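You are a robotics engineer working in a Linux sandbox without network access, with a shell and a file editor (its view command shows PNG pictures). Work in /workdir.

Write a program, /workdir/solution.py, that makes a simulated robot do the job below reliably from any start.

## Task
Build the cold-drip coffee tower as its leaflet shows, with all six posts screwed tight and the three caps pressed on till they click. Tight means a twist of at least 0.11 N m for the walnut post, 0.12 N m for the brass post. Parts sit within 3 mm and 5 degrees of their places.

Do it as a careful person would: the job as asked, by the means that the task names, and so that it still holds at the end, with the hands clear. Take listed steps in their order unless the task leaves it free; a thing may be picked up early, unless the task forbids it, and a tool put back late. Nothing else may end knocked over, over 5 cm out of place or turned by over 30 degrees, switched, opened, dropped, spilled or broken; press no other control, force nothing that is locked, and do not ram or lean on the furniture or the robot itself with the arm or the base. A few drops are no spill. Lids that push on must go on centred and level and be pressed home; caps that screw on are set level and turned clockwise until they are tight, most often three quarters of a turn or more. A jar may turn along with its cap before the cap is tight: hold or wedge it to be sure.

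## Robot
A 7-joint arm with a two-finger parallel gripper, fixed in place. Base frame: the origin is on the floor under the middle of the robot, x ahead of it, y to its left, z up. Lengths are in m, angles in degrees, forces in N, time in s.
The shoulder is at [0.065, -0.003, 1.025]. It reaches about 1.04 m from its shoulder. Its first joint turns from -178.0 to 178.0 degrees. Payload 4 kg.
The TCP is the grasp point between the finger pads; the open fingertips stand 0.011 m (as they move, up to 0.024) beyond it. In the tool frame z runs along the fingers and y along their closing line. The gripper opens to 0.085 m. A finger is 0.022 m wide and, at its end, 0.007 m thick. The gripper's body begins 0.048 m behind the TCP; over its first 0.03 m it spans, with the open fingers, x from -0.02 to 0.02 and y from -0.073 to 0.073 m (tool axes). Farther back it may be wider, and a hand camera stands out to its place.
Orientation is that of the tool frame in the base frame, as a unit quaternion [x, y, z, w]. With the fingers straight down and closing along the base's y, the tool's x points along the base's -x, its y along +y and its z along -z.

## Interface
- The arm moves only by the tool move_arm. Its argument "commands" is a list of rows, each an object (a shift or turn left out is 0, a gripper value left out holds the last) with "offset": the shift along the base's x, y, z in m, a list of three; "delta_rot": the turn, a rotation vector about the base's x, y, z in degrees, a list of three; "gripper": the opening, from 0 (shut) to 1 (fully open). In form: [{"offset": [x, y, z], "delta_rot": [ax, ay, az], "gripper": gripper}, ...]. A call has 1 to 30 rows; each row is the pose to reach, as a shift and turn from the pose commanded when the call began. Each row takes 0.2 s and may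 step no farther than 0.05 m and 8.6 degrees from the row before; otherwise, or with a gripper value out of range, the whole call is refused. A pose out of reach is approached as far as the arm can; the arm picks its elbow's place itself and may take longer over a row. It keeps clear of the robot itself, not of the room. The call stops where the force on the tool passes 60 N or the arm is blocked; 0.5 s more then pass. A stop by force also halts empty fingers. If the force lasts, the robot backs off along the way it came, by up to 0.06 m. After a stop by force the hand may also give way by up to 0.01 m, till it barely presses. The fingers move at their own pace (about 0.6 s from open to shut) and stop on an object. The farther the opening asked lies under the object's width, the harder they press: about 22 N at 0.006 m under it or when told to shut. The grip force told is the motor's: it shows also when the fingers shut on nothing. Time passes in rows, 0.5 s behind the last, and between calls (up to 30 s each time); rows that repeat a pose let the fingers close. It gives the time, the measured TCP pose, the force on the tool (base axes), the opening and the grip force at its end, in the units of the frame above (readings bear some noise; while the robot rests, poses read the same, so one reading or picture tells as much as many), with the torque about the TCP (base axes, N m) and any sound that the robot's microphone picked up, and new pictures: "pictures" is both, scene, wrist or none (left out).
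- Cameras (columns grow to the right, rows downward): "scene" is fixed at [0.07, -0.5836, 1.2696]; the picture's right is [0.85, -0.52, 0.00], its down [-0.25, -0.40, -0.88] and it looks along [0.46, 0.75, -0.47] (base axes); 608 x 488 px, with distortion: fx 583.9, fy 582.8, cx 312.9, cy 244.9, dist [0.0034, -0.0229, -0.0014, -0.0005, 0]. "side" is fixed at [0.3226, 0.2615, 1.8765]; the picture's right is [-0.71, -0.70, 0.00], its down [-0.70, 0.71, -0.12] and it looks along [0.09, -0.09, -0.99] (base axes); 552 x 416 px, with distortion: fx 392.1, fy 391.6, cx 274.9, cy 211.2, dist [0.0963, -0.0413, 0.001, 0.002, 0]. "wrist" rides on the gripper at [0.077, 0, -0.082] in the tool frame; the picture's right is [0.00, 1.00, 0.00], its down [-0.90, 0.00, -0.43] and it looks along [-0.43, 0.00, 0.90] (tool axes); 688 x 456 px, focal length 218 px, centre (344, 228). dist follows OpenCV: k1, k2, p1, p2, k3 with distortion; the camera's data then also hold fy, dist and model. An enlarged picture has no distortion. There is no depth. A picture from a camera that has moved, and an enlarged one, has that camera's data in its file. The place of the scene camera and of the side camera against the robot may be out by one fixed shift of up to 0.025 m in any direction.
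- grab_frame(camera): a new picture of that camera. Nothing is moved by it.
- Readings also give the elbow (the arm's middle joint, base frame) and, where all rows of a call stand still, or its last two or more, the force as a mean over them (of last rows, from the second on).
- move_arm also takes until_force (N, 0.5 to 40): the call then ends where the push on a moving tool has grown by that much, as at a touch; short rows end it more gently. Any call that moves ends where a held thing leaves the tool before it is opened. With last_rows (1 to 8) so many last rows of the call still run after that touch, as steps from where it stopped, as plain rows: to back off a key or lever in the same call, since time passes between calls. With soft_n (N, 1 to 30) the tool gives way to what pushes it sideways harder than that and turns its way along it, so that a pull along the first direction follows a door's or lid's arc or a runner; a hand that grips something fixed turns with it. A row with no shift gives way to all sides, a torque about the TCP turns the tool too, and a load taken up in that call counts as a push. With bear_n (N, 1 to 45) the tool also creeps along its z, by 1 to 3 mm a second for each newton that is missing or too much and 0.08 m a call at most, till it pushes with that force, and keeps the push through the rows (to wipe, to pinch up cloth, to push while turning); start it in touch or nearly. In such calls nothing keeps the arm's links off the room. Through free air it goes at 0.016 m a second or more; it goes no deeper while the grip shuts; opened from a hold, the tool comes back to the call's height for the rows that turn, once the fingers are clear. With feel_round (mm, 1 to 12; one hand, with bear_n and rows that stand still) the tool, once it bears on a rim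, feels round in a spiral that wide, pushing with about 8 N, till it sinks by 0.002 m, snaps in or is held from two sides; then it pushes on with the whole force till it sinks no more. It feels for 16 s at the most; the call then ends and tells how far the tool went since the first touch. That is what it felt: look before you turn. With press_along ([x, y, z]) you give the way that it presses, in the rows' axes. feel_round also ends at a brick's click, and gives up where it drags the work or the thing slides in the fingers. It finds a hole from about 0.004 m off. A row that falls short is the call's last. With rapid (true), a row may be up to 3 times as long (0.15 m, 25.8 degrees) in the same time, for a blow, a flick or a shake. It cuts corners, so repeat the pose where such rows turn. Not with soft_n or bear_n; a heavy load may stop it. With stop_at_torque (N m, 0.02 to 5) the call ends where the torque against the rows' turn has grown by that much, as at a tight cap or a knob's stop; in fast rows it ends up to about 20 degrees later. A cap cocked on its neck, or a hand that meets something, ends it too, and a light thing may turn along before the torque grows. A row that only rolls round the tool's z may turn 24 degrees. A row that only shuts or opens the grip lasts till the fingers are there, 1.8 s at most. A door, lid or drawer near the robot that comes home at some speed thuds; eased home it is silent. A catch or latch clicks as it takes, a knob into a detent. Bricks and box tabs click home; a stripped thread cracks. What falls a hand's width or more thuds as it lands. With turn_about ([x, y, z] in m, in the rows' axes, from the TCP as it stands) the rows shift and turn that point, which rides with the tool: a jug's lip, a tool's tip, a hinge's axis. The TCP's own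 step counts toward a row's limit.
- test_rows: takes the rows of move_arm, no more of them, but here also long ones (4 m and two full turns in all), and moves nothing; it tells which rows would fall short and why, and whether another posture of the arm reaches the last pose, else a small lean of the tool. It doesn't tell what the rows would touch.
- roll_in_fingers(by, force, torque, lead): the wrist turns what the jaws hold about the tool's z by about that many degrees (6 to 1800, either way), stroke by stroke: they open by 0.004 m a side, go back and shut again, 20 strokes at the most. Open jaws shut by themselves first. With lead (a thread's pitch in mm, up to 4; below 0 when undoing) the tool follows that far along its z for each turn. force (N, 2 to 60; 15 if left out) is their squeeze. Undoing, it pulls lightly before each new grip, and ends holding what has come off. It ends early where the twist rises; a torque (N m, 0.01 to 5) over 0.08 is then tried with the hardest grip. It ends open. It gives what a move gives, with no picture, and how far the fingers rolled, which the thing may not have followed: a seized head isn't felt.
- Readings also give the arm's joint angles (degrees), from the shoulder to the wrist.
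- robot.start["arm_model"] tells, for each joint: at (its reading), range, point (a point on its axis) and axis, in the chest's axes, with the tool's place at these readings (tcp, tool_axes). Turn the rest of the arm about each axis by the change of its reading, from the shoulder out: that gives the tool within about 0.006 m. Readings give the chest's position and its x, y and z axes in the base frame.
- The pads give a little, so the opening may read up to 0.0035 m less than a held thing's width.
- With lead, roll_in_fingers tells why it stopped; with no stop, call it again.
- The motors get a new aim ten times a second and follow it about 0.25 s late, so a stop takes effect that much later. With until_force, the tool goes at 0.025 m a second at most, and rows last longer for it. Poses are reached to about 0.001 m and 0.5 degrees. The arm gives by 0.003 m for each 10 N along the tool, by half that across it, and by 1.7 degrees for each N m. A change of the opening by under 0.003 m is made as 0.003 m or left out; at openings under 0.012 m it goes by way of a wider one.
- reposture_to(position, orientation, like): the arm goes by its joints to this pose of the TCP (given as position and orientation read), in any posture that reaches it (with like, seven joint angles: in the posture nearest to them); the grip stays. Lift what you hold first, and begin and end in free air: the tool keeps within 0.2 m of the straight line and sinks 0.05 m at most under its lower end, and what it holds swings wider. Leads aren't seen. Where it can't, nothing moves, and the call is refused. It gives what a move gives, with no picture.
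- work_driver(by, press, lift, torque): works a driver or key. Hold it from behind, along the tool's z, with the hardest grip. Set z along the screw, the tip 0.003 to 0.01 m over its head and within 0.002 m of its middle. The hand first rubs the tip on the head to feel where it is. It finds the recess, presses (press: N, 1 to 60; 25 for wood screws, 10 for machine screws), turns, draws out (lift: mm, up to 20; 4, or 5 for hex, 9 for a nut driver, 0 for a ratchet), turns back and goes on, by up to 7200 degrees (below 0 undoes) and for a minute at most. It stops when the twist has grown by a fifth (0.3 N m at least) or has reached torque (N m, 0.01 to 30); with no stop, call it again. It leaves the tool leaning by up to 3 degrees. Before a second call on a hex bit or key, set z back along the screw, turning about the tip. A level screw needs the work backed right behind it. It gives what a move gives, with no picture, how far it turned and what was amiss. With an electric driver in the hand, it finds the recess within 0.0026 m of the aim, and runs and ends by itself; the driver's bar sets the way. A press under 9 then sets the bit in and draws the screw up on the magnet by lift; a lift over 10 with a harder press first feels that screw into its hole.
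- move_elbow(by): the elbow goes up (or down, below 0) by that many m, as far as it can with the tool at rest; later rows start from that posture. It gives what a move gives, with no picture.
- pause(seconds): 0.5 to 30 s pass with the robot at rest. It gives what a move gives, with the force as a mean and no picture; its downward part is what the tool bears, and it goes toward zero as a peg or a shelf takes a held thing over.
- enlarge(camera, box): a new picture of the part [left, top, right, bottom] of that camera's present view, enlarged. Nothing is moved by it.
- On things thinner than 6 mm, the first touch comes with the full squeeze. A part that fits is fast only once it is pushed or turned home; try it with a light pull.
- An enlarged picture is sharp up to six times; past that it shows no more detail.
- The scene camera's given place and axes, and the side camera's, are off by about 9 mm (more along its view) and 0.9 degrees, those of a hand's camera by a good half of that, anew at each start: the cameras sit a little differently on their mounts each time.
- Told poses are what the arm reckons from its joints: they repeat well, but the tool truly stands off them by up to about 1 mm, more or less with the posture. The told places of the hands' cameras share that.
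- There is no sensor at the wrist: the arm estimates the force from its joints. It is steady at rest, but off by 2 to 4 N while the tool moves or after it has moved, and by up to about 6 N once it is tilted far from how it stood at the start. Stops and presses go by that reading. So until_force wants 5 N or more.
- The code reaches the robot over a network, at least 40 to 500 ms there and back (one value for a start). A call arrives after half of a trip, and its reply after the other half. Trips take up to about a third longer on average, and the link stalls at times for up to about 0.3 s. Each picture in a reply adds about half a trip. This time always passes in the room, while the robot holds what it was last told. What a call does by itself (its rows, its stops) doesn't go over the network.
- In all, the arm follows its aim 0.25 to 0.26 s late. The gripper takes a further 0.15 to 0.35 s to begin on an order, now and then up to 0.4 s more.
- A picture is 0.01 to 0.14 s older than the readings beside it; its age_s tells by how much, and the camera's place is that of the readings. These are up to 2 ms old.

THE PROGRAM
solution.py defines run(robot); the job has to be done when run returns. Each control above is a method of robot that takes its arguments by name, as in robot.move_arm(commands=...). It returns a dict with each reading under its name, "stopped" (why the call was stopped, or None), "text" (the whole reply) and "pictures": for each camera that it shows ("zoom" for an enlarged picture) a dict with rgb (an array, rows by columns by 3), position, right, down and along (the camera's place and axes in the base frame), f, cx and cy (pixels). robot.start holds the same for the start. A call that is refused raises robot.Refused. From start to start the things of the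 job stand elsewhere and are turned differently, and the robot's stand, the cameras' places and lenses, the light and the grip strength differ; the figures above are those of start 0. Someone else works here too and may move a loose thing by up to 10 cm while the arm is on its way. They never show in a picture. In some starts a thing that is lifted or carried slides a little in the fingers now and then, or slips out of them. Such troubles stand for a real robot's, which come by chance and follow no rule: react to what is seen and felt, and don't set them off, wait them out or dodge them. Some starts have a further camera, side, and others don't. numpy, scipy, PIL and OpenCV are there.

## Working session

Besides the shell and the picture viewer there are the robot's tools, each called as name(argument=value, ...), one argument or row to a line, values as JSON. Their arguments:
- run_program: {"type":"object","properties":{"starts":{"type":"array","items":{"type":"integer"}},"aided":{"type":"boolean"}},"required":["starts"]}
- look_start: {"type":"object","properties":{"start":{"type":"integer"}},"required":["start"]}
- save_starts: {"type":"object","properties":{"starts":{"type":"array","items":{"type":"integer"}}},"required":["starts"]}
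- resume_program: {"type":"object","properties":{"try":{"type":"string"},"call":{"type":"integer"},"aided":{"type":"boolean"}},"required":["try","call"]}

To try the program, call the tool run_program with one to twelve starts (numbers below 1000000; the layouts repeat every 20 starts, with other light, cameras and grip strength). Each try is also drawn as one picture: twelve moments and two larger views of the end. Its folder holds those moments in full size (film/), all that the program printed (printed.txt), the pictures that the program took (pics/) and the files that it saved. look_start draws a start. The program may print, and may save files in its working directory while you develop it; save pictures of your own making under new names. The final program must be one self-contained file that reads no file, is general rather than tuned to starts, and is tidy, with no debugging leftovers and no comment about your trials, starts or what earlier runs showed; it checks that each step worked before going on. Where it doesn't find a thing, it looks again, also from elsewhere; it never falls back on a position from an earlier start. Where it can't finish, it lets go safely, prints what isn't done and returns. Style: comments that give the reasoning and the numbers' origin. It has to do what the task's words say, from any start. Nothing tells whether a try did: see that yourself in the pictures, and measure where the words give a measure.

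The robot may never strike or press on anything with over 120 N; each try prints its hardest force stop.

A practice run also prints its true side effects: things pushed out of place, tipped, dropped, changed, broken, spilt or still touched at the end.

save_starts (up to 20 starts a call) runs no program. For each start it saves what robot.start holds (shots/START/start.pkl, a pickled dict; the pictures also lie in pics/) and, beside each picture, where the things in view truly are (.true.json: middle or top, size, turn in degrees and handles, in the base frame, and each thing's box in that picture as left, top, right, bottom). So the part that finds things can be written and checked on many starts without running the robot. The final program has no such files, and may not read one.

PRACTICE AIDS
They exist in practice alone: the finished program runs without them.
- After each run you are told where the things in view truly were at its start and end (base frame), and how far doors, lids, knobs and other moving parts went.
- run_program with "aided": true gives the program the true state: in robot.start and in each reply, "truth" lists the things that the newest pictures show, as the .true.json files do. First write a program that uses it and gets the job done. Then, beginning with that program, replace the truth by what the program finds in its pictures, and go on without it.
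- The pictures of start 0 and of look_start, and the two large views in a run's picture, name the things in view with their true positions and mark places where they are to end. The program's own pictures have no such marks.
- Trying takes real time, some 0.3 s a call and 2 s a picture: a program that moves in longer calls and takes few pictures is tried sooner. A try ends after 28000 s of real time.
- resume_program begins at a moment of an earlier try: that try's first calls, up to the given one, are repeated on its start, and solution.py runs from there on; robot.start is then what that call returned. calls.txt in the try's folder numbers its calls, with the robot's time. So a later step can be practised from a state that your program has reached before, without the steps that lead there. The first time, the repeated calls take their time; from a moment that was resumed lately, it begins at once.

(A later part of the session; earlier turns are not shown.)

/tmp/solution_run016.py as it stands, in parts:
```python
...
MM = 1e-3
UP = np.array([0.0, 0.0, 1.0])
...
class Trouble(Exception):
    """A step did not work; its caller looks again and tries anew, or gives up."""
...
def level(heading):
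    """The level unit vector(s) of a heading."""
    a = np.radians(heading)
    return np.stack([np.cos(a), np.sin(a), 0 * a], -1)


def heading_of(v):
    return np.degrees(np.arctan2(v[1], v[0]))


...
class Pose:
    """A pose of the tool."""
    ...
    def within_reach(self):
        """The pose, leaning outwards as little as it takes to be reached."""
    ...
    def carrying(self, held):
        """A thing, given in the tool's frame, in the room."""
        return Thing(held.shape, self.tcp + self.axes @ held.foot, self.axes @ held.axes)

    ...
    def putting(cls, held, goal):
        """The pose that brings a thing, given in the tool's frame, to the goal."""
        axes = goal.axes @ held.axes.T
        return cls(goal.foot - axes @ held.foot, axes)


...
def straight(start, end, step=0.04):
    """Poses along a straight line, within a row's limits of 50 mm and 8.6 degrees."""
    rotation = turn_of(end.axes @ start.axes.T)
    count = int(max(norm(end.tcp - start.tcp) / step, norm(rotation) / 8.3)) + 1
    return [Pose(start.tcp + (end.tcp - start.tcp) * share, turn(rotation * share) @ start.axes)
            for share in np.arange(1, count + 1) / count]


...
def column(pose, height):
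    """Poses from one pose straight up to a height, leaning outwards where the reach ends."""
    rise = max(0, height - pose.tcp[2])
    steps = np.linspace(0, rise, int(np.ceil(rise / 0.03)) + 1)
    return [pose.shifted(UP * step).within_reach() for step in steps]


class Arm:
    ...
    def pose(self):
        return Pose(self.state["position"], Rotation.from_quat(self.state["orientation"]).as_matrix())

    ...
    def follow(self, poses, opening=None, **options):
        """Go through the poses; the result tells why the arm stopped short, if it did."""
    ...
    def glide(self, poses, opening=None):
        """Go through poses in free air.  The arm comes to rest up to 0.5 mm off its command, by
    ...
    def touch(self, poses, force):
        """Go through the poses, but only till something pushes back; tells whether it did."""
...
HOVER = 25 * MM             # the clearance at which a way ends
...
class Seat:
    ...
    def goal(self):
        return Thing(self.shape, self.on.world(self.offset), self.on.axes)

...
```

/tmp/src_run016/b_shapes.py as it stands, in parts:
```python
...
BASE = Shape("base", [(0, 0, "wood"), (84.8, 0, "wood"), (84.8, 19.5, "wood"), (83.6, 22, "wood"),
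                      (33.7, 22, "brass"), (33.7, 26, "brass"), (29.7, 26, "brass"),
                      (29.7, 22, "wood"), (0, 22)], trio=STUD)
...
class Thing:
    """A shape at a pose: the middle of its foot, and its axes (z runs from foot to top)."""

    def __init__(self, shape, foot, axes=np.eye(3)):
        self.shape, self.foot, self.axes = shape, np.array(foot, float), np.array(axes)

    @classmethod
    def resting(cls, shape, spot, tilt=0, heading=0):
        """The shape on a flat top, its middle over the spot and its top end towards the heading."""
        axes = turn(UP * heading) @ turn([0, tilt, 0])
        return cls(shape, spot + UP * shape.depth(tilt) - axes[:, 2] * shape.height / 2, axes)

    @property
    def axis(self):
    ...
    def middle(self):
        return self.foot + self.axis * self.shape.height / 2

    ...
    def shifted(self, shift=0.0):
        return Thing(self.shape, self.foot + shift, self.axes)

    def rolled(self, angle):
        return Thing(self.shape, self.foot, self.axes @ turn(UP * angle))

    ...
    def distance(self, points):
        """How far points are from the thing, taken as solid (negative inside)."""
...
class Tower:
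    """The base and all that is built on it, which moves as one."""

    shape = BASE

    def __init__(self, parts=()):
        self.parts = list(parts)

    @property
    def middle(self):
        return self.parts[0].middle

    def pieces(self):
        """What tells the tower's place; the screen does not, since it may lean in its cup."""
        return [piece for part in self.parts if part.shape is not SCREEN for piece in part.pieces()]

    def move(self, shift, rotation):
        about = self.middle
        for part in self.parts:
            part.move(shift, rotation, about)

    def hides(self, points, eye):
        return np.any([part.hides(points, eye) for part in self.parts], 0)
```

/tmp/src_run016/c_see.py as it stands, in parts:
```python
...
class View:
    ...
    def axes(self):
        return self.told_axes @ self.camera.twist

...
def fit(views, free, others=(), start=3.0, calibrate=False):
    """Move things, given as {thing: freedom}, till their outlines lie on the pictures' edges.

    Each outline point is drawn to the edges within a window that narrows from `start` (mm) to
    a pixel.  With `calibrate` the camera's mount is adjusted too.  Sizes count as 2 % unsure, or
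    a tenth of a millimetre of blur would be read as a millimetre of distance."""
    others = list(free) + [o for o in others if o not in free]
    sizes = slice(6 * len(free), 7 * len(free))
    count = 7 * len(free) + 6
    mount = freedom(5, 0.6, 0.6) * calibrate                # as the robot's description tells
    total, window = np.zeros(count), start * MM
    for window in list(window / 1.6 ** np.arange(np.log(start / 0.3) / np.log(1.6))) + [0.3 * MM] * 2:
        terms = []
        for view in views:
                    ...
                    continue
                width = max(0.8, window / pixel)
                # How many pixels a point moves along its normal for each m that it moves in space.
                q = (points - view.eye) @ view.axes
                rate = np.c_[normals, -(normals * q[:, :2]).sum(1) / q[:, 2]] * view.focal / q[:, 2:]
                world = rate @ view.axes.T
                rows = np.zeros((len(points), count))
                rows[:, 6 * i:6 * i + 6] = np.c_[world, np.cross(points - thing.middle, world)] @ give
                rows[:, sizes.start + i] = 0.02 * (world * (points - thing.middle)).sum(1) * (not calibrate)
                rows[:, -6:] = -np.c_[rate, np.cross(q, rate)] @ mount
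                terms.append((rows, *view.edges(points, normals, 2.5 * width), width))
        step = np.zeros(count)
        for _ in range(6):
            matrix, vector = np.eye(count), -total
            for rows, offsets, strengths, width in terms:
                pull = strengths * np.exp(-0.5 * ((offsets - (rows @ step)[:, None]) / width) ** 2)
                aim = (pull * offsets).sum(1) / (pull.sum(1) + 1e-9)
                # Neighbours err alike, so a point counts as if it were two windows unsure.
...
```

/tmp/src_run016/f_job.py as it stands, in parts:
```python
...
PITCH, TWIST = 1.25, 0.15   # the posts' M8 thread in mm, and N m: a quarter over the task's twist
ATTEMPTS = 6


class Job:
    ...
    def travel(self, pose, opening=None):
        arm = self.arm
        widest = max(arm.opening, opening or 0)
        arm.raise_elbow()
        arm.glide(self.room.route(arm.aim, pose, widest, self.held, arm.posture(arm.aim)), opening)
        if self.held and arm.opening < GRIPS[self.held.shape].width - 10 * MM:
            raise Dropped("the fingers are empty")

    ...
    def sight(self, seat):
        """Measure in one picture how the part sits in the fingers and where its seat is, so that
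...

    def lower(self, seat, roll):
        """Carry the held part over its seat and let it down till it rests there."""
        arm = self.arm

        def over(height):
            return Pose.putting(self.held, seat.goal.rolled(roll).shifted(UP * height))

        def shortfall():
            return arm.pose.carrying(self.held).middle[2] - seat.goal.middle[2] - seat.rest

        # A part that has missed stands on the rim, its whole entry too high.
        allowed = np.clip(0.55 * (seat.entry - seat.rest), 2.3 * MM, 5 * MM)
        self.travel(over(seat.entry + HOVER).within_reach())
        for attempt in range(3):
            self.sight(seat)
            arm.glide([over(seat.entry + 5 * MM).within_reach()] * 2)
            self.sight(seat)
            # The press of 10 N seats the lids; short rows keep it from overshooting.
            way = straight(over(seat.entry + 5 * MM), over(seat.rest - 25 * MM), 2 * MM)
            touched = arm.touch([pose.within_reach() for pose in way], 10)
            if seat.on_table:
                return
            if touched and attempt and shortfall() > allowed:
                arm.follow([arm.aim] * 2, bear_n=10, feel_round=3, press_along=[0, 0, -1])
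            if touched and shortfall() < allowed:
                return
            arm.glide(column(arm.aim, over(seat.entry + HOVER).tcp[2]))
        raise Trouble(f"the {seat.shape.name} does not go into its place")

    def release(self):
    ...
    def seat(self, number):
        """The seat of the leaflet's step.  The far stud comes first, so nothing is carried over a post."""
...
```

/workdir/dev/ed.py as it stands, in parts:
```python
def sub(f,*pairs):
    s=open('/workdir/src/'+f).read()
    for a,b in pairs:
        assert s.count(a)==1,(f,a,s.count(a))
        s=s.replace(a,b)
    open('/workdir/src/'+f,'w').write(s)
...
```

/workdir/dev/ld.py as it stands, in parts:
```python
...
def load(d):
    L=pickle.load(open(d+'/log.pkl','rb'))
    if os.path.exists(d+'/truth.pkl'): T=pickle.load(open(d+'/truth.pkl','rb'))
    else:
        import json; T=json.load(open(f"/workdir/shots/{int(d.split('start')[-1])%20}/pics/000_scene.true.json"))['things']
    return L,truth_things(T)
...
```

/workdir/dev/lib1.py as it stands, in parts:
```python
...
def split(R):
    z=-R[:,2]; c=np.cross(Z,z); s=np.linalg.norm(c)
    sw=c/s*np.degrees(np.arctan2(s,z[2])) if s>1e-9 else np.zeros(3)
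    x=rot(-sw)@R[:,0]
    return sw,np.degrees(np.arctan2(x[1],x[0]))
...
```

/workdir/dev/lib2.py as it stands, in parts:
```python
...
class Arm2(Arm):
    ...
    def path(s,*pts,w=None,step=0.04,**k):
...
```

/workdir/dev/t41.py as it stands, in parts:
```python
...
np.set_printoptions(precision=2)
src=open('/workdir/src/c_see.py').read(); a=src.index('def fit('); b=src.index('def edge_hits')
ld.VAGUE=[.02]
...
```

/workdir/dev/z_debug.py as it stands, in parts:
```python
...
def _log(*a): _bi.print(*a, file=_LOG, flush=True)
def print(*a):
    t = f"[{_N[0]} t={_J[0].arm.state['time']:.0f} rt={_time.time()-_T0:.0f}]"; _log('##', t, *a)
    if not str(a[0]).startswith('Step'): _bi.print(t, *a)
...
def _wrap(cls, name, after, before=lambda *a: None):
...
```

```bash
cd /workdir; for f in runs/01[2-7]_*/dbg.txt; do n=$(grep -c feel_round $f); [ $n -gt 0 ] && { echo "== $f $n"; grep -n -B3 -A6 feel_round $f | cut -c1-250 | head -24; }; done 2>/dev/null | head -150
```

```text
== runs/013_start70/dbg.txt 1
291-  249 move_a 2  t=1125 p=[ 586.3   47.1 1008.6] e=[-0.7  0.3  0.8] F=[ 0.7 -1.1 -1. ] w=18.0 j=[10 31 10 72 -6 77 -1] el=-16  
292-sight 250 held moved [-0.4 -0.1 -0.2] [ 0.3 -0.1 -0. ] goal [586.   47.9 888.8] moved [-1.9  0.8  0. ] yaw -0.4 e=0.67 p=0.49 tower=0.44
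293-  251 move_a 15 {'until_force': 10} t=1129 p=[ 585.4   48.3 1002.4] e=[0. 0. 0.] F=[ 0.4 -0.9  0.1] w=18.0 j=[11 32 10 72 -6 77 -1] el=-15  stopped in row 8: the force on the tool changed by as much as was asked; the commanded pos
294:  252 move_a 2 {'bear_n': 10, 'feel_round': 3, 'press_along': [0, 0, -1]} t=1137 p=[588.2  46.9 993.5] e=[0. 0. 0.] F=[ 1.1 -1.   0.5] w=18.0 j=[10 32 10 74 -6 74 -1] el=-15  stopped in row 2: it sank and bears again, or is held from two sides; t
295-LOWERED brass post foot off [ 4.1 -0.8  3.3] tilt 0.8
296-  253 move_a 1  t=1139 p=[588.1  46.9 993.5] e=[-0.1  0.   0. ] F=[ 0.8 -1.6  0. ] w=30.8 j=[10 32 10 74 -6 74 -1] el=-15  
297-  254 move_a 4  t=1140 p=[ 586.5   46.2 1063.6] e=[-0.4 -0.1 -0.5] F=[0.3 0.1 0.4] w=30.8 j=[10 30 10 64 -5 86 -2] el=-14  
298-accept 255 brass post [ 2.8 -0.9  4. ] tilt 0.4 m=0.38
299-  256 move_a 6  t=1143 p=[ 586.2   48.4 1060.9] e=[0.2 0.5 0.1] F=[ 0.7 -1.2 -0.2] w=30.8 j=[10 31  9 62 -4 87  3] el=-11  
300-  257 move_a 14 {'until_force': 8} t=1146 p=[586.6  47.9 993.3] e=[ 0.6 -0.  -0.3] F=[ 0.7 -0.2  0.2] w=30.8 j=[10 32  8 72 -4 76  4] el=-12  
== runs/013_start73/dbg.txt 1
359-  309 move_a 2  t=1451 p=[ 489.4  302.2 1045.2] e=[-0.2 -0.8 -0.4] F=[0.1 0.6 0.5] w=18.7 j=[32 36 -5 57  2 93 -6] el=16  
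360-sight 310 held moved [-0.2 -0.5 -0.1] [ 0.   0.1 -0. ] goal [ 489.3  301.7 1003.8] moved [-0.2  0.3 -0. ] yaw -0.3 e=0.82 p=0.87 tower=0.61
361-  311 move_a 13 {'until_force': 10} t=1455 p=[ 489.3  303.  1038.8] e=[0. 0. 0.] F=[0.2 0.  0.7] w=18.7 j=[32 36 -5 58  2 92 -7] el=16  stopped in row 8: the force on the tool changed by as much as was asked; the commanded pos
362:  312 move_a 2 {'bear_n': 10, 'feel_round': 3, 'press_along': [0, 0, -1]} t=1458 p=[ 488.6  302.6 1033.2] e=[0. 0. 0.] F=[1.9 1.4 1.3] w=18.7 j=[32 36 -5 59  2 91 -7] el=16 {'heard': 'snap'} stopped in row 2: it sank and bears again, or is held f
363-LOWERED cap foot off [-1.  -0.1  0.8] tilt 0.5
364-  313 move_a 1  t=1460 p=[ 488.6  302.6 1033.2] e=[0. 0. 0.] F=[2.4 1.4 0.7] w=32.8 j=[32 36 -5 59  2 91 -7] el=16  
365-  314 move_a 3  t=1462 p=[ 493.1  304.6 1078.2] e=[ 0.3 -0.2  0.2] F=[-0.5 -0.6 -1.6] w=32.8 j=[ 32  36  -5  50   2 100  -7] el=15  
366-accept 315 cap [-0.8 -0.4  0.9] tilt 0.5 m=0.65
367-  316 move_a 7  t=1465 p=[ 489.3  301.2 1056. ] e=[-0.  -0.5 -0.6] F=[ 0.8 -0.2 -0.2] w=0.0 j=[31 30 -6 64  3 86 -2] el=19  
368-  317 move_a 28 {'until_force': 24} t=1470 p=[ 489.2  301.8 1049.5] e=[0. 0. 0.] F=[0.9 0.1 1.5] w=0.0 j=[32 30 -6 66  3 84 -2] el=18  stopped in row 21: the force on the tool changed by as much as was asked; the commanded po
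== runs/014_start88/dbg.txt 2
77-  69 move_a 2  t=221 p=[566.9  97.6 875.4] e=[ 0.2 -0.2  0.6] F=[ 0.  -1.3  0. ] w=51.1 j=[ 6 37 -8 88  6 54 -1] el=26  
78-sight 70 held moved [ 0.7 -0.2  0.1] [-0.5 -2.1 -0. ] goal [568.7  98.6 833.6] moved [-0.8 -0.   0. ] yaw -0.9 e=0.37 p=0.78 tower=0.64
79-  71 move_a 19 {'until_force': 10} t=225 p=[566.1  97.8 869.5] e=[0. 0. 0.] F=[4.1 0.2 1. ] w=51.1 j=[ 6 36 -8 91  6 49 -1] el=27  stopped in row 8: the force on the tool changed by as much as was asked; the commanded pos
80:  72 move_a 2 {'bear_n': 10, 'feel_round': 3, 'press_along': [0, 0, -1]} t=242 p=[567.4 102.  867.9] e=[0. 0. 0.] F=[ 0.5 -8.2  8.2] w=51.5 j=[ 8 37 -7 89  7 52 -2] el=24  
81-  73 move_a 2  t=243 p=[565.  106.4 889.3] e=[-2.4  4.4 -5.4] F=[-0.3 -1.8 -0.7] w=51.1 j=[ 7 35 -8 88  6 55 -2] el=26  
82-sight 74 held moved [-0.8  0.8 -0.1] [ 0.2 -0.7  0. ] goal [569.8  98.5 833.6] moved [ 1.1 -0.1 -0. ] yaw -0.3 e=0.25 p=0.81 tower=0.73
83-  75 move_a 2  t=246 p=[566.1  97.9 875.2] e=[0.6 0.1 0.6] F=[ 1.5 -1.4 -1.1] w=51.1 j=[ 5 35 -8 91  5 50  0] el=28  
84-sight 76 held moved [ 0.3 -0.1  0.1] [-0.1 -0.8 -0. ] goal [569.3  98.3 833.6] moved [-0.6 -0.2  0. ] yaw -0.7 e=0.36 p=0.82 tower=0.69
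85-  77 move_a 19 {'until_force': 10} t=250 p=[566.8  98.1 867.7] e=[0. 0. 0.] F=[ 2.1 -0.4  0.8] w=51.1 j=[ 6 36 -8 93  6 47 -1] el=27  stopped in row 8: the force on the tool changed by as much as was asked; the commanded pos
86:  78 move_a 2 {'bear_n': 10, 'feel_round': 3, 'press_along': [0, 0, -1]} t=267 p=[569.6  96.3 866.6] e=[0. 0. 0.] F=[-0.1  2.7  7.6] w=51.5 j=[ 6 36 -7 91  6 49  0] el=26  
87-  79 move_a 2  t=269 p=[568.5  94.3 889.9] e=[-1.1 -2.  -4.7] F=[-0.3 -2.6 -0.1] w=51.1 j=[ 6 35 -7 89  6 53  0] el=25  
88-LOWERED beaker lid foot off [ 3.6 -3.6 27.2] tilt 1.7
89-## [79 t=269 rt=532]   the beaker lid does not go into its place
90-  80 move_a 26  t=278 p=[ 485.  -341.4  802.9] e=[ 0.8 -0.7  0.3] F=[ 0.2 -1.3  1.9] w=51.1 j=[-35  44   6  90  -8  41   6] el=-13  
91-sight 81 held moved [-0.7 -0.2 -0.1] [-0.2 -0.5 -0. ] goal [ 488.  -344.   748.6] moved [0. 0. 0.] yaw -0.7 e=0.22 p=0.72 tower=0.00
92-  82 move_a 2  t=281 p=[ 484.7 -341.1  782.3] e=[ 0.3  0.1 -0.2] F=[ 0.1 -0.3  0.3] w=51.1 j=[-36  46   6  91  -8  38   7] el=-14  
== runs/014_start95/dbg.txt 1
362-  324 move_a 2  t=1355 p=[ 592.6  200.3 1050. ] e=[-1.   0.5  1. ] F=[-2.1  0.7 -1.7] w=18.8 j=[ 14  50   4  30 -16 113 -46] el=1  
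363-sight 325 held moved [ 0.8 -0.1  0. ] [-0.1  0.3  0. ] goal [ 589.2  203.4 1002.9] moved [ 0.4  0.1 -0. ] yaw 0.1 e=0.74 p=0.65 tower=0.41
364-  326 move_a 19 {'until_force': 10} t=1358 p=[ 594.3  199.3 1044.2] e=[0. 0. 0.] F=[-1.   1.1 -1.4] w=18.8 j=[ 14  50   4  32 -17 111 -46] el=1  stopped in row 8: the force on the tool changed by as much as was asked; the commanded pos
365:  327 move_a 2 {'bear_n': 10, 'feel_round': 3, 'press_along': [0, 0, -1]} t=1363 p=[ 595.3  198.7 1038.6] e=[0. 0. 0.] F=[-1.   2.3  0.1] w=18.8 j=[ 14  52   3  30 -17 112 -45] el=1 {'heard': 'snap'} stopped in row 2: it sank and bears again, or 
366-LOWERED cap foot off [ 1.6 -1.2  2.4] tilt 0.6
367-  328 move_a 1  t=1364 p=[ 595.3  198.7 1038.6] e=[0. 0. 0.] F=[-2.2  1.2 -0.3] w=32.5 j=[ 14  52   3  30 -17 112 -45] el=1  
368-  329 move_a 3  t=1365 p=[ 608.7  191.3 1080.4] e=[ 0.4  0.2 -0.6] F=[-2.2  0.6 -1.7] w=32.5 j=[ 13  49   3  26 -17 113 -45] el=2  
369-accept 330 cap [ 1.4 -1.5  2.5] tilt 0.7 m=0.79
370-  331 move_a 13  t=1370 p=[ 588.9  203.4 1056.1] e=[-0.6 -0.1  0.4] F=[-1.9  0.1 -2.3] w=0.0 j=[20 37 -1 52  1 91  0] el=8  
371-  332 move_a 27 {'until_force': 24} t=1375 p=[ 588.7  203.5 1049.4] e=[0. 0. 0.] F=[-0.4 -1.4  0.2] w=0.0 j=[20 37 -1 54  1 89  0] el=9  stopped in row 20: the force on the tool changed by as much as was asked; the commanded po
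== runs/014_start99/dbg.txt 1
686-  569 move_a 2  t=2176 p=[ 572.8  100.2 1095.9] e=[-0.2  0.8 -0.1] F=[ 1.1 -0.6 -1.9] w=55.9 j=[  8  32  -5  54   2  96 -13] el=15  
687-sight 570 held moved [ 0.2  0.1 -0. ] [ 0.   0.1 -0. ] goal [571.6 100.  964.1] moved [-0.  -0.1  0. ] yaw -0.0 e=0.71 p=0.69 tower=0.59
688-  571 move_a 30 {'until_force': 10} t=2183 p=[ 571.9   99.4 1056.1] e=[0. 0. 0.] F=[-0.2  0.3 -0.5] w=55.9 j=[  8  32  -5  62   2  89 -13] el=16  stopped in row 25: the force on the tool changed by as much as was asked; the commanded po
689:  572 move_a 2 {'bear_n': 10, 'feel_round': 3, 'press_along': [0, 0, -1]} t=2186 p=[ 571.6   99.8 1050.7] e=[0. 0. 0.] F=[ 0.  -0.5  1. ] w=55.9 j=[  8  31  -5  64   2  86 -13] el=16  stopped in row 2: it sank and bears again, or is held from two
690-LOWERED jar foot off [ 0.8  0.4 -0.3] tilt 1.4
691-  573 move_a 1  t=2188 p=[ 571.6   99.8 1050.7] e=[0. 0. 0.] F=[ 0.3 -0.5  0.4] w=70.4 j=[  8  31  -5  64   2  86 -13] el=16  
692-  574 move_a 3  t=2189 p=[ 572.7  100.3 1100.7] e=[ 0.1  0.4 -0.8] F=[ 2.7 -0.7 -0.8] w=70.4 j=[  8  31  -5  55   2  96 -13] el=14  
693-accept 575 jar [-0.6  0.3  0.2] tilt 0.1 m=0.62
694-## [575 t=2189 rt=3317] Step 16 of 17 is done: jar.
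695-TRANSFER jar lid@[ 671.6 -208.8  757.1] tilt 0.0 h-41 -> jar lid@[ 570.8  100.4 1052.1] tilt 0.0 h0 lean 0/0 [ 0.  65.3 -3.8] [ 0.  92.5 -4.1]
== runs/015_start101/dbg.txt 1
329-  290 move_a 2  t=1346 p=[ 599.4  204.2 1038.1] e=[-0.1 -0.9 -0.3] F=[ 0.3  0.2 -0.8] w=53.6 j=[16 36 -3 57 -5 84 13] el=12  
330-sight 291 held moved [ 0.5 -0.   0.1] [-0.   0.2 -0.1] goal [572.7 250.9 993.9] moved [-0.1 -0.2  0. ] yaw -0.7 e=0.41 p=0.91 tower=0.59
331-  292 move_a 25 {'until_force': 10} t=1351 p=[ 597.6  204.3 1023.4] e=[0. 0. 0.] F=[-1.7 -1.8 -0.6] w=53.1 j=[15 37 -3 59 -5 82 13] el=13  stopped in row 13: the force on the tool changed by as much as was asked; the commanded po
332:  293 move_a 2 {'bear_n': 10, 'feel_round': 3, 'press_along': [0, 0, -1]} t=1354 p=[ 597.1  205.3 1011.2] e=[0. 0. 0.] F=[-0.6 -1.7  0.9] w=52.7 j=[15 38 -4 60 -6 81 14] el=14  stopped in row 2: it sank and bears again, or is held from two sides;
333-LOWERED shelf foot off [-2.3  0.9 -3.1] tilt 1.4
334-  294 move_a 1  t=1356 p=[ 597.2  205.2 1011.2] e=[ 0.1 -0.1  0. ] F=[-0.2 -2.1  0. ] w=68.0 j=[15 38 -4 60 -6 81 14] el=14  
335-  295 move_a 3  t=1357 p=[ 598.2  199.2 1055.4] e=[ 0.1 -0.1 -0.4] F=[ 2.  -1.5 -1.4] w=68.0 j=[14 37 -4 53 -6 89 13] el=13  
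336-accept 296 shelf [-0.1  0.3  0.2] tilt 0.3 m=0.59
337-## [296 t=1357 rt=3175] Step 12 of 17 is done: shelf.
338-  297 move_a 20  t=1363 p=[516.7 390.7 891.6] e=[0.3 0.4 0.3] F=[ 1.1 -0.5 -0.8] w=32.8 j=[ 34  48 -15  63  12  70  53] el=44  
== runs/015_start112/dbg.txt 1
348-  310 move_a 2  t=1427 p=[ 491.8  152.2 1045.1] e=[-0.3  0.2 -0.8] F=[1.1 2.1 0.5] w=19.1 j=[21 25  4 75 -3 85 -2] el=-3  
349-sight 311 held moved [-0.   0.2 -0. ] [-0.3 -0.2  0. ] goal [ 491.9  150.5 1003.4] moved [-0.3 -0.1  0. ] yaw -0.3 e=0.76 p=0.88 tower=0.54
350-  312 move_a 19 {'until_force': 10} t=1432 p=[ 492.   151.8 1038.4] e=[0. 0. 0.] F=[ 1.5 -0.4 -0.6] w=19.1 j=[21 25  4 76 -3 84 -2] el=-3  stopped in row 8: the force on the tool changed by as much as was asked; the commanded pos
351:  313 move_a 2 {'bear_n': 10, 'feel_round': 3, 'press_along': [0, 0, -1]} t=1434 p=[ 491.1  151.4 1033.4] e=[0. 0. 0.] F=[1.1 0.7 0.7] w=19.1 j=[21 24  4 78 -3 83 -2] el=-2 {'heard': 'snap'} stopped in row 2: it sank and bears again, or is held f
352-LOWERED cap foot off [-0.5 -0.6  0.5] tilt 0.3
353-  314 move_a 1  t=1435 p=[ 491.1  151.5 1033.5] e=[0.  0.1 0.1] F=[1.1 0.9 0.6] w=32.8 j=[21 24  4 78 -3 83 -2] el=-2  
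354-  315 move_a 3  t=1436 p=[ 494.8  151.8 1078.1] e=[-0.2  0.4 -0.1] F=[ 0.4  1.2 -1.7] w=33.2 j=[21 24  4 70 -3 91 -2] el=-2  
355-accept 316 cap [-0.2 -0.8  2.2] tilt 0.2 m=0.65
356-  317 move_a 7  t=1440 p=[ 492.   150.5 1056.4] e=[ 0.5 -0.3  0.3] F=[ 0.1  0.3 -0.4] w=0.0 j=[21 21  3 79 -1 81  1] el=0  
357-  318 move_a 27 {'until_force': 24} t=1444 p=[ 491.9  150.5 1050.3] e=[0. 0. 0.] F=[-0.7  2.   3.8] w=0.0 j=[21 20  3 80 -1 79  1] el=1  stopped in row 18: the force on the tool changed by as much as was asked; the commanded po
== runs/017_start117/dbg.txt 2
318-  272 move_a 2  t=1317 p=[ 648.1  105.9 1032.7] e=[ 0.6 -0.5 -0.1] F=[ 1.3 -0.5 -2.4] w=52.8 j=[12 42  4 48 -3 90 22] el=-2  
319-sight 273 held moved [-0.2 -0.5 -0.3] [-0.1  0.2 -0. ] goal [620.4 150.  993.9] moved [-0.6  0.2  0. ] yaw 1.0 e=0.69 p=0.92 tower=0.71
320-  274 move_a 24 {'until_force': 10} t=1322 p=[ 647.1  106.3 1027.6] e=[0. 0. 0.] F=[ 1.2 -0.7 -1.5] w=52.8 j=[12 41  4 49 -3 89 22] el=-2  stopped in row 8: the force on the tool changed by as much as was asked; the commanded pos
321:  275 move_a 2 {'bear_n': 10, 'feel_round': 3, 'press_along': [0, 0, -1]} t=1325 p=[ 646.2  106.  1009.7] e=[0. 0. 0.] F=[ 1.4 -1.   1.7] w=52.8 j=[12 41  4 53 -3 85 22] el=-2  stopped in row 2: it sank and bears again, or is held from two sides;
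322-LOWERED shelf foot off [-0.6  0.1  0.3] tilt 0.3
323-  276 move_a 1  t=1327 p=[ 646.2  106.  1009.7] e=[0. 0. 0.] F=[ 1.7 -1.   1. ] w=67.6 j=[12 41  4 53 -3 85 22] el=-2  
324-  277 move_a 3  t=1328 p=[ 646.1  106.  1054.4] e=[ 0.4  0.5 -0.3] F=[ 2.1 -0.1 -1.3] w=67.6 j=[11 41  4 45 -3 94 22] el=-1  
325-accept 278 shelf [-0.  -0.2  0. ] tilt 0.3 m=0.67
326-## [278 t=1328 rt=1468] Step 12 of 17 is done: shelf.
327-  279 move_a 12  t=1333 p=[ 503.3   85.2 1002.4] e=[-0.4 -0.7 -0.3] F=[-0.6 -0.1  1.5] w=32.8 j=[ 6 22 -6 88  2 71 58] el=18  
--
371-  321 move_a 2  t=1489 p=[ 590.8  202.5 1043.9] e=[ 0.3 -0.2 -0.3] F=[ 0.2  0.5 -0.3] w=18.4 j=[27 37 13 54 -8 89 -1] el=-21  
372-sight 322 held moved [-0.2 -0.1 -0. ] [-0.   0.1  0. ] goal [ 589.4  203.1 1003.9] moved [-0.4  0.  -0. ] yaw -0.3 e=0.83 p=0.86 tower=0.56
373-  323 move_a 19 {'until_force': 10} t=1494 p=[ 590.5  202.1 1037.8] e=[0. 0. 0.] F=[-0.9  0.2  2.2] w=18.4 j=[27 37 13 55 -8 88 -1] el=-21  stopped in row 8: the force on the tool changed by as much as was asked; the commanded pos
374:  324 move_a 2 {'bear_n': 10, 'feel_round': 3, 'press_along': [0, 0, -1]} t=1498 p=[ 588.9  202.5 1032. ] e=[0. 0. 0.] F=[1.3 1.  1.3] w=18.4 j=[27 37 13 57 -8 87 -1] el=-21 {'heard': 'snap'} stopped in row 2: it sank and bears again, or is held 
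375-LOWERED cap foot off [-1.4 -0.2  0.8] tilt 0.3
376-  325 move_a 1  t=1500 p=[ 588.9  202.5 1032. ] e=[0. 0. 0.] F=[1.2 0.7 0.8] w=32.4 j=[27 37 13 57 -8 87 -1] el=-21  
377-  326 move_a 3  t=1501 p=[ 589.1  202.7 1076.9] e=[ 0.2  0.3 -0.1] F=[ 0.4 -1.8 -0.2] w=32.4 j=[26 37 13 49 -8 95 -2] el=-18  
378-accept 327 cap [-1.6 -0.3  0.6] tilt 0.4 m=0.64
379-  328 move_a 6  t=1504 p=[ 589.6  202.5 1057. ] e=[-0.2 -0.5  0.4] F=[-1.6 -1.6  0. ] w=0.0 j=[26 37 11 52 -7 91  4] el=-16  
380-  329 move_a 27 {'until_force': 24} t=1509 p=[ 589.4  202.6 1049.8] e=[0. 0. 0.] F=[-1.2 -1.9  2. ] w=0.0 j=[26 37 11 54 -6 89  4] el=-17  stopped in row 21: the force on the tool changed by as much as was asked; the commanded po
```

```bash
cd /workdir; cat > dev/t42.py <<'EOF'
# how many sights each insertion took, in the debug runs
import glob,re,collections
C=collections.defaultdict(list)
for f in sorted(glob.glob('runs/01[3-9]_*/dbg.txt')+glob.glob('runs/02*_*/dbg.txt')):
    n=0
    for l in open(f):
        if l.startswith('TRANSFER'): n=0
        if l.startswith('sight'): n+=1
        if l.startswith('LOWERED'):
            name=l.split(' foot off')[0][8:]
            C[name].append(n)
            if n>2: print(f,l.strip(),n)
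for k,v in C.items(): print(k,collections.Counter(v))
EOF
python dev/t42.py; cat dev/z_drop.py
```

```text
runs/013_start70/dbg.txt LOWERED brass post foot off [ 4.1 -0.8  3.3] tilt 0.8 4
runs/013_start73/dbg.txt LOWERED cap foot off [-1.  -0.1  0.8] tilt 0.5 4
runs/013_start75/dbg.txt LOWERED beaker foot off [ 0.3  0.5 25.6] tilt 0.1 6
runs/013_start75/dbg.txt LOWERED beaker foot off [-0.2 -0.4 25.3] tilt 0.1 12
runs/013_start75/dbg.txt LOWERED beaker foot off [-0.4  0.3 25.3] tilt 0.0 18
runs/013_start75/dbg.txt LOWERED beaker foot off [ 0.  -0.1 25.4] tilt 0.1 24
runs/013_start75/dbg.txt LOWERED beaker foot off [ 0.2  0.2 25.2] tilt 0.2 30
runs/014_start88/dbg.txt LOWERED beaker lid foot off [ 3.6 -3.6 27.2] tilt 1.7 6
runs/014_start88/dbg.txt LOWERED beaker lid foot off [ 0.5 -0.2  4.2] tilt 0.2 8
runs/014_start95/dbg.txt LOWERED shelf foot off [ 0.2  0.5 -1.6] tilt 0.5 4
runs/014_start95/dbg.txt LOWERED cap foot off [ 1.6 -1.2  2.4] tilt 0.6 4
runs/014_start99/dbg.txt LOWERED jar foot off [ 0.8  0.4 -0.3] tilt 1.4 4
runs/015_start101/dbg.txt LOWERED brass post foot off [-1.8  0.5  3.5] tilt 0.4 4
runs/015_start101/dbg.txt LOWERED shelf foot off [-2.3  0.9 -3.1] tilt 1.4 4
runs/015_start112/dbg.txt LOWERED walnut post foot off [ 1.8 -0.2  5.7] tilt 0.3 4
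runs/015_start112/dbg.txt LOWERED shelf foot off [-0.6  0.6  0.1] tilt 0.0 4
runs/015_start112/dbg.txt LOWERED brass post foot off [-2.2 -0.1  3. ] tilt 0.3 4
runs/015_start112/dbg.txt LOWERED cap foot off [-0.5 -0.6  0.5] tilt 0.3 4
runs/017_start117/dbg.txt LOWERED shelf foot off [-0.6  0.1  0.3] tilt 0.3 4
runs/017_start117/dbg.txt LOWERED cap foot off [-1.6 -1.   0.7] tilt 0.2 4
runs/017_start117/dbg.txt LOWERED cap foot off [-1.4 -0.2  0.8] tilt 0.3 4
runs/017_start119/dbg.txt LOWERED cap foot off [-0.6 -0.4 -0.3] tilt 0.4 4
beaker Counter({2: 26, 6: 1, 12: 1, 18: 1, 24: 1, 30: 1})
beaker lid Counter({2: 18, 6: 1, 8: 1})
walnut post Counter({2: 53, 4: 1})
shelf Counter({2: 31, 4: 4, 0: 3})
filter cup Counter({2: 18})
drip screen Counter({2: 18, 0: 2})
brass post Counter({2: 52, 0: 5, 4: 3})
cap Counter({2: 51, 4: 6, 0: 4})
jar Counter({2: 18, 0: 1, 4: 1})
jar lid Counter({2: 15, 0: 3})

# ============ development: deliberate drops with the truth logged (not part of the final program)
_DROP = dict(p=0.55, done=set(), rng=None, truth=[], first=0)
_travel = Job.travel
def _truth(job):
    _N[0] += 1; r = job.arm.robot.grab_frame(camera='scene'); T = r.get('truth') or []
    return T['things'] if isinstance(T, dict) else T
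def _tr(self, pose, opening=None):
    D = _DROP
    if D['rng'] is None: D['rng'] = np.random.default_rng(int(self.arm.wide['rgb'].sum()) % 100000); D['first'] = int(D['rng'].choice([2, 5, 8, 11])); _log('FIRST', D['first'])
    if self.held and _sys._getframe(1).f_code.co_name == 'lower' and not _sys._getframe(1).f_locals['seat'].on_table and self.done not in D['done'] and self.done >= D['first']:
        D['done'].add(self.done)
        if D['rng'].random() < D['p']:
            arm = self.arm; arm.raise_elbow()
            poses = self.room.route(arm.aim, pose, arm.opening, self.held, arm.posture(arm.aim))
            rows = [row for a, b in zip([arm.aim] + poses, poses) for row in straight(a, b)]
            k = int(len(rows) * D['rng'].uniform(0.15, 0.85)); rows = rows[max(0, k - 27) * 0:k + 3][:30]; k = min(k, len(rows) - 1)
            cmds = [{"offset": (p.tcp - arm.aim.tcp).tolist(), "delta_rot": turn_of(p.axes @ arm.aim.axes.T).tolist()} for p in rows]
            cmds[max(0, k - 1)]['gripper'] = min(1, (GRIPS[self.held.shape].width + .008) / .085)
            before = _truth(self); arm.aim = rows[-1]; name = self.held.shape.name
            try: arm.call('move_arm', commands=cmds)
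            except Dropped: pass
            arm.call('pause', seconds=3)
            _log('DROPPED', name, 'near', rows[k].tcp * 1e3)
            D['pending'] = before
            raise Dropped(f'(let go on purpose: {name})')
    return _travel(self, pose, opening)
Job.travel = _tr
_NAMES = {'tower base':BASE,'ring shelf':SHELF,'blue-banded beaker':BEAKER,'beaker lid':LID,'steel filter cup':CUP,'drip screen':SCREEN,'amber water jar':JAR,'jar lid':JAR_LID,'walnut post':WALNUT_POST,'brass post':BRASS_POST,'post cap':CAP}
_survey = Job.survey
def _sv(self):
    t0 = _time.process_time(); _survey(self); T = _truth(self); room = self.room
    _DROP['truth'].append((_N[0], T)); _pk.dump(_DROP['truth'], open('truths.pkl', 'wb'))
    old = _DROP.pop('pending', None)
    for t in T:
        s, c = _NAMES[t['name']], np.array(t['centre'])
        if s is BASE: continue
        moved = old is not None and all(norm(c - o['centre']) > .004 for o in old if o['name'] == t['name'])
        d = min([norm(u.middle - c) for u in room.things() if u.shape is s] + [1])
        if moved or d > .008:
            u = min([u for u in room.things() if u.shape is s], key=lambda u: norm(u.middle - c), default=None)
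            _log('TRUTH', 'FOUND' if d <= .008 else 'MISSED', s.name, 'rel', (c - room.tower.parts[0].foot) * 1e3, 'tilt', t['tilt'], f'err {d*1e3:.0f} tilt {u.tilt if u else -1:.0f} cpu {_time.process_time()-t0:.0f}')
        if d > .008 and c[2] > .7:
            room.loose = [u for u in room.loose if u.shape is not s or match(self.views, u, room.things()) > SURE]
            if self.missing(s) > 0:
                trials = [p.shifted(c - p.middle) for p in resting_poses(s, np.zeros(3), [t['tilt']])]
                sc = [settle(self.views, p, room.things()) for p in trials]
                room.loose.append(trials[int(np.argmax(sc))]); _log('TRUTH put', _d(room.loose[-1]), round(max(sc), 2))
    _flush(); _pk.dump(_V, open('views.pkl', 'wb'))
Job.survey = _sv
```

```bash
cd /workdir; cat > /tmp/e1.py <<'EOF'
import sys; sys.path.insert(0,'dev')
from ed import *
sub('b_shapes.py',
('''(z runs from foot to top)."""

    def __init__(self, shape, foot''','''(z runs from foot to top)."""

    size_doubt = 0.02       # as a share of its size: the half millimetre by which blur shifts an edge

    def __init__(self, shape, foot'''),
('''    shape = BASE

''','''    shape, size_doubt = BASE, 0.002     # it is ten times as tall as a small part

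'''))
sub('c_see.py',
('''Sizes count as 2 % unsure, or
    a tenth of a millimetre of blur would be read as a millimetre of distance."""''',
'''Sizes count as a little unsure,
    or a tenth of a millimetre of blur would be read as a millimetre of distance."""'''),
('''                rows[:, sizes.start + i] = 0.02 * (world * (points - thing.middle)).sum(1) * (not calibrate)
''','''                if not calibrate:
                    rows[:, sizes.start + i] = thing.size_doubt * (world * (points - thing.middle)).sum(1)
'''))
sub('f_job.py',
('''    def lower(self, seat, roll):
        """Carry the held part over its seat and let it down till it rests there."""
        arm = self.arm

        def over(height):
            return Pose.putting(self.held, seat.goal.rolled(roll).shifted(UP * height))

        def shortfall():
            return arm.pose.carrying(self.held).middle[2] - seat.goal.middle[2] - seat.rest

        # A part that has missed stands on the rim, its whole entry too high.
        allowed = np.clip(0.55 * (seat.entry - seat.rest), 2.3 * MM, 5 * MM)
        self.travel(over(seat.entry + HOVER).within_reach())
        for attempt in range(3):
            self.sight(seat)
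            arm.glide([over(seat.entry + 5 * MM).within_reach()] * 2)
            self.sight(seat)
            # The press of 10 N seats the lids; short rows keep it from overshooting.
            way = straight(over(seat.entry + 5 * MM), over(seat.rest - 25 * MM), 2 * MM)
            touched = arm.touch([pose.within_reach() for pose in way], 10)
            if seat.on_table:
                return
            if touched and attempt and shortfall() > allowed:
                arm.follow([arm.aim] * 2, bear_n=10, feel_round=3, press_along=[0, 0, -1])
            if touched and shortfall() < allowed:
                return
            arm.glide(column(arm.aim, over(seat.entry + HOVER).tcp[2]))
        raise Trouble(f"the {seat.shape.name} does not go into its place")
''','''    def set_down(self, seat, home):
        """Let the held part down from just over its seat to the pose `home`; tells whether it has gone in."""
        def shortfall():
            return arm.pose.carrying(self.held).middle[2] - seat.goal.middle[2] - seat.rest

        # A part that has missed stands on the rim, the whole depth too high.
        arm, depth = self.arm, seat.entry - seat.rest
        allowed, above = np.clip(0.55 * depth, 2.3 * MM, 5 * MM), home.shifted(UP * (seat.entry + 5 * MM))
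        # The press of 10 N seats the lids; short rows keep it from overshooting.
        way = straight(above, home.shifted(UP * (seat.rest - 25 * MM)), 2 * MM)
        touched = arm.touch([pose.within_reach() for pose in way], 10)
        if seat.on_table:
            return True
        if touched and allowed < shortfall() < depth - 6 * MM:      # well in, but it sticks
            arm.follow([arm.aim] * 2, bear_n=10, feel_round=2, press_along=[0, 0, -1])
        if touched and shortfall() < allowed:
            return True
        arm.glide(column(arm.aim, above.tcp[2]))
        return False

    def lower(self, seat, roll):
        """Carry the held part over its seat and put it in.  Where sight alone misses, rings of
        touches find the seat; sliding about on its rim would drag the light tower along."""
        def over(height):
            return Pose.putting(self.held, seat.goal.rolled(roll).shifted(UP * height))

        arm = self.arm
        self.travel(over(seat.entry + HOVER).within_reach())
        for radius, headings in RINGS:
            self.sight(seat)
            arm.glide([over(seat.entry + 5 * MM).within_reach()] * 2)
            self.sight(seat)
            ring = radius * MM * level(heading_of(arm.pose.axes[:, 0]) + np.array(headings))
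            if any(self.set_down(seat, over(0).shifted(aside)) for aside in [0, *ring]):
                return
            arm.glide(column(arm.aim, over(seat.entry + HOVER).tcp[2]))
        raise Trouble(f"the {seat.shape.name} does not go into its place")
'''),
('''ATTEMPTS = 6
''','''# Radius in mm and headings of the touches round a seat.  Their spacing is within the parts' play of
# 1.2 mm or more, and they begin along the camera's line of sight, where a picture tells least.
RINGS = [(0, []), (1.2, [180, 0, 120, 300, 240, 60]), (2.1, [150, 330, 210, 30, 90, 270])]
ATTEMPTS = 6
'''))
EOF
python /tmp/e1.py && cat > dev/z_bias.py <<'EOF'

# ============ development: deliberate aim errors, with the tower's truth logged (not part of the final program)
_B = dict(rng=None, bias={}, on=None)
def _truth(job):
    _N[0] += 1; r = job.arm.robot.grab_frame(camera='scene'); T = r.get('truth') or []
    return T['things'] if isinstance(T, dict) else T
_sight = Job.sight
def _sg(self, seat):
    B = _B
    if B['rng'] is None: B['rng'] = np.random.default_rng(int(self.arm.wide['rgb'].sum()) % 100000)
    if B['on'] is not None and B['on'][0] is self.held: self.held.foot = self.held.foot - B['on'][1]
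    B['on'] = None
    _sight(self, seat)
    if not seat.on_table:
        if self.done not in B['bias']:
            B['bias'][self.done] = B['rng'].uniform(1.0, 2.0) * MM * level(B['rng'].uniform(0, 360))
            _log('BIAS', seat.shape.name, np.round(B['bias'][self.done] * 1e3, 2))
        b = self.arm.pose.axes.T @ B['bias'][self.done]
        self.held.foot = self.held.foot + b; B['on'] = (self.held, b)
Job.sight = _sg
_release = Job.release
def _rl(self):
    B = _B
    if B['on'] is not None and B['on'][0] is self.held: self.held.foot = self.held.foot - B['on'][1]
    B['on'] = None; B['bias'][self.done] = np.zeros(3)
    return _release(self)
Job.release = _rl
_wrap(Job, 'set_down', lambda s, b, r, seat, home: _log('POKE', seat.shape.name, r))
_step = Job.step
def _st(self, number, closely):
    try: return _step(self, number, closely)
    finally:
        for t in _truth(self):
            if t['name'] == 'tower base': _log('BASE', number, np.round(np.array(t['centre']) * 1e3, 1), {k: v for k, v in t.items() if k in ('yaw', 'turn', 'tilt')})
Job.step = _st
EOF
sh dev/mk.sh d dev/z_bias.py; awk 'length>110' src/*.py; export OMP_NUM_THREADS=1 OPENBLAS_NUM_THREADS=1; cat dev/mock.py | head -60; python - <<'EOF'
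import json,glob
f=glob.glob('/workdir/shots/*/pics/*scene.true.json')[0]; d=json.load(open(f)); T=d['things'] if isinstance(d,dict) else d
print([t for t in T if t['name']=='tower base'])
EOF
```

```text
2010 solution.py
from ld import *
import json, builtins
class Ref(Exception): pass
class Robot:
    Refused=Ref
    def __init__(s):
        s.start=pickle.load(open('/workdir/shots/0/start.pkl','rb')); s.start['elbow']=SHOULDER+UP*.4; s.trace=[]; s.p=np.array(s.start['position']); s.R=Rotation.from_quat(s.start['orientation']).as_matrix(); s.w=0.085; s.t=0; s.job=None; s.rows=0; s.calls=0; s.pics=0; s.worst=0
    def reply(s,stop=None,**k):
        po=Pose(s.p,s.R).posture(); s.calls+=1
        return dict(position=s.p.tolist(),orientation=Rotation.from_matrix(s.R).as_quat().tolist(),width=s.w,stopped=stop,elbow=SHOULDER+UP*.4,**{'joint angles':[0,0,0,0,-po[3],po[4],-po[5]]},**k)
    def move_arm(s,commands,until_force=None,**k):
        assert 1<=len(commands)<=30
        p0,R0=s.p,s.R; s.t+=.7
        for r in commands:
            p=p0+r['offset']; R=turn(r['delta_rot'])@R0
            assert norm(p-s.p)<=.05 and norm(turn_of(R@s.R.T))<=8.6,(norm(p-s.p),norm(turn_of(R@s.R.T)))
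            s.p,s.R=p,R; s.trace.append((p,s.job.held and Pose(p,R).carrying(s.job.held).bottom,s.job.done)); s.t+=.2; s.rows+=1
            P=Pose(p,R); po=P.posture()
            if norm(P.wrist-SHOULDER)>REACH+.004 or not 10<po[4]<119 or abs(po[5])>170: print('   out of range',po,norm(P.wrist-SHOULDER))
            if 'gripper' in r:
                w=r['gripper']*.085
                s.w=w+.008 if len(commands)==1 and w<s.w-.015 else w
            if until_force==10:
                if P.carrying(s.job.held).middle[2]<s.seat.goal.middle[2]+s.seat.rest+.001: return s.reply('touch')
        return s.reply(heard='snap') if until_force==24 else s.reply()
    def reposture_to(s,position,orientation,like): s.p=np.array(position); s.R=Rotation.from_quat(orientation).as_matrix(); return s.reply()
    def roll_in_fingers(s,**k): return s.reply('rose to the torque asked for')
def layout(n):
    d=[d for d in glob.glob('/workdir/runs/008_*') if int(d.split('start')[-1])%20==n]
    T=truth_things(json.load(open(f"/workdir/shots/{n}/pics/000_scene.true.json"))['things'])
    VS=[]
    for t in T:
        if t.shape is BASE: t.foot[2]=.75
    B=[t for t in T if t.shape is BASE][0]
    for y in (195,255,315):
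        q=B.foot+[-.04,y/1e3,.008]
        if all(norm(t.foot-q)>.01 for t in T): T.append(Thing(BRASS_POST,q))
    if d:
        L,_,cam,VS=setup(d[0])
        T+=[Thing(CAP,np.r_[t.foot[:2],.758 if t.foot[2]>.753 else .75]) for t in found(d[0]) if t.shape is CAP and all(norm(u.middle-t.middle)>.015 for u in T)]
    while sum(t.shape is CAP for t in T)<3:
        T.append(next(Thing(CAP,q) for q in (B.foot+[x,.125,.008] for x in (-.105,-.055,-.005)) if all(norm(t.foot-q)>.025 for t in T)))
    for t in T:
        tt=getattr(t,'ttilt',0)
        if tt>3:
            u=Thing.resting(t.shape,t.centre*FLAT+UP*.75,tt,20 if t.shape is CAP else 90); t.foot,t.axes=u.foot,u.axes
    return B,[t for t in T if t is not B],VS
def dry(n,edit=None,verbose=True):
    B,T,VS=layout(n)
    if edit: edit(B,T)
    g=vars(ld); g.update(fit=lambda *a,**k:None,match=lambda *a:.7,edge_match=lambda *a:.7,settle=lambda *a:.7,edge_hits=lambda *a:np.ones(3))
    r=Robot(); job=Job(r); r.job=job; room=job.room
    def pic(*a): r.pics+=1
    job.arm.picture=pic; job.views=VS
    def cal():
        job.arm.reposture(job.lookout()); room.loose=T; room.tower.parts=[B]
        room.board=np.array([[B.foot[0]+.22+z*.57,B.foot[1]+y,.75+z] for y in np.arange(-.26,.26,.008) for z in np.arange(0,.27,.008)])
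    room.edges=(B.foot[0]-.175,B.foot[1]-.52,B.foot[1]+.52); job.calibrate=cal; job.survey=lambda:None; job.overview=lambda:None
    low=job.lower
    def lower(seat,roll): r.seat=seat; return low(seat,roll)
[{'name': 'tower base', 'centre': [0.62, 0.2, 0.767], 'size': [0.17, 0.17, 0.034], 'yaw': -90.0, 'tilt': 0, 'foot_top_z': [0.75, 0.784], 'box': [221, 267, 343, 328]}]
```

```bash
cd /workdir/dev; export OMP_NUM_THREADS=1 OPENBLAS_NUM_THREADS=1; time timeout 550 python mock.py 3 2>&1 | tail -25; cd ..
```

```text
3 t=539 calls=218 pics=82 cpu=118 bea 18/18 r-26/9 | bea 0/0 r-43/5 | wal 0/0 r-4/3 | wal 0/0 r0/41 | wal 0/0 r4/1 | she 0/0 r36/53 | fil 6/6 r-33/5 | dri 0/0 r4/5 | bra 0/0 r-8/3 | bra 0/0 r-4/-4 | bra 6/6 r-0/1 | she 0/0 r-33/-15 | cap 6/6 r7/3 | cap 6/6 r-66/-4 | cap 24/24 r-61/-52 | jar 12/12 r5/5 | jar 0/0 r5/5
real	1m59.136s
user	1m57.631s
sys	0m1.277s
```

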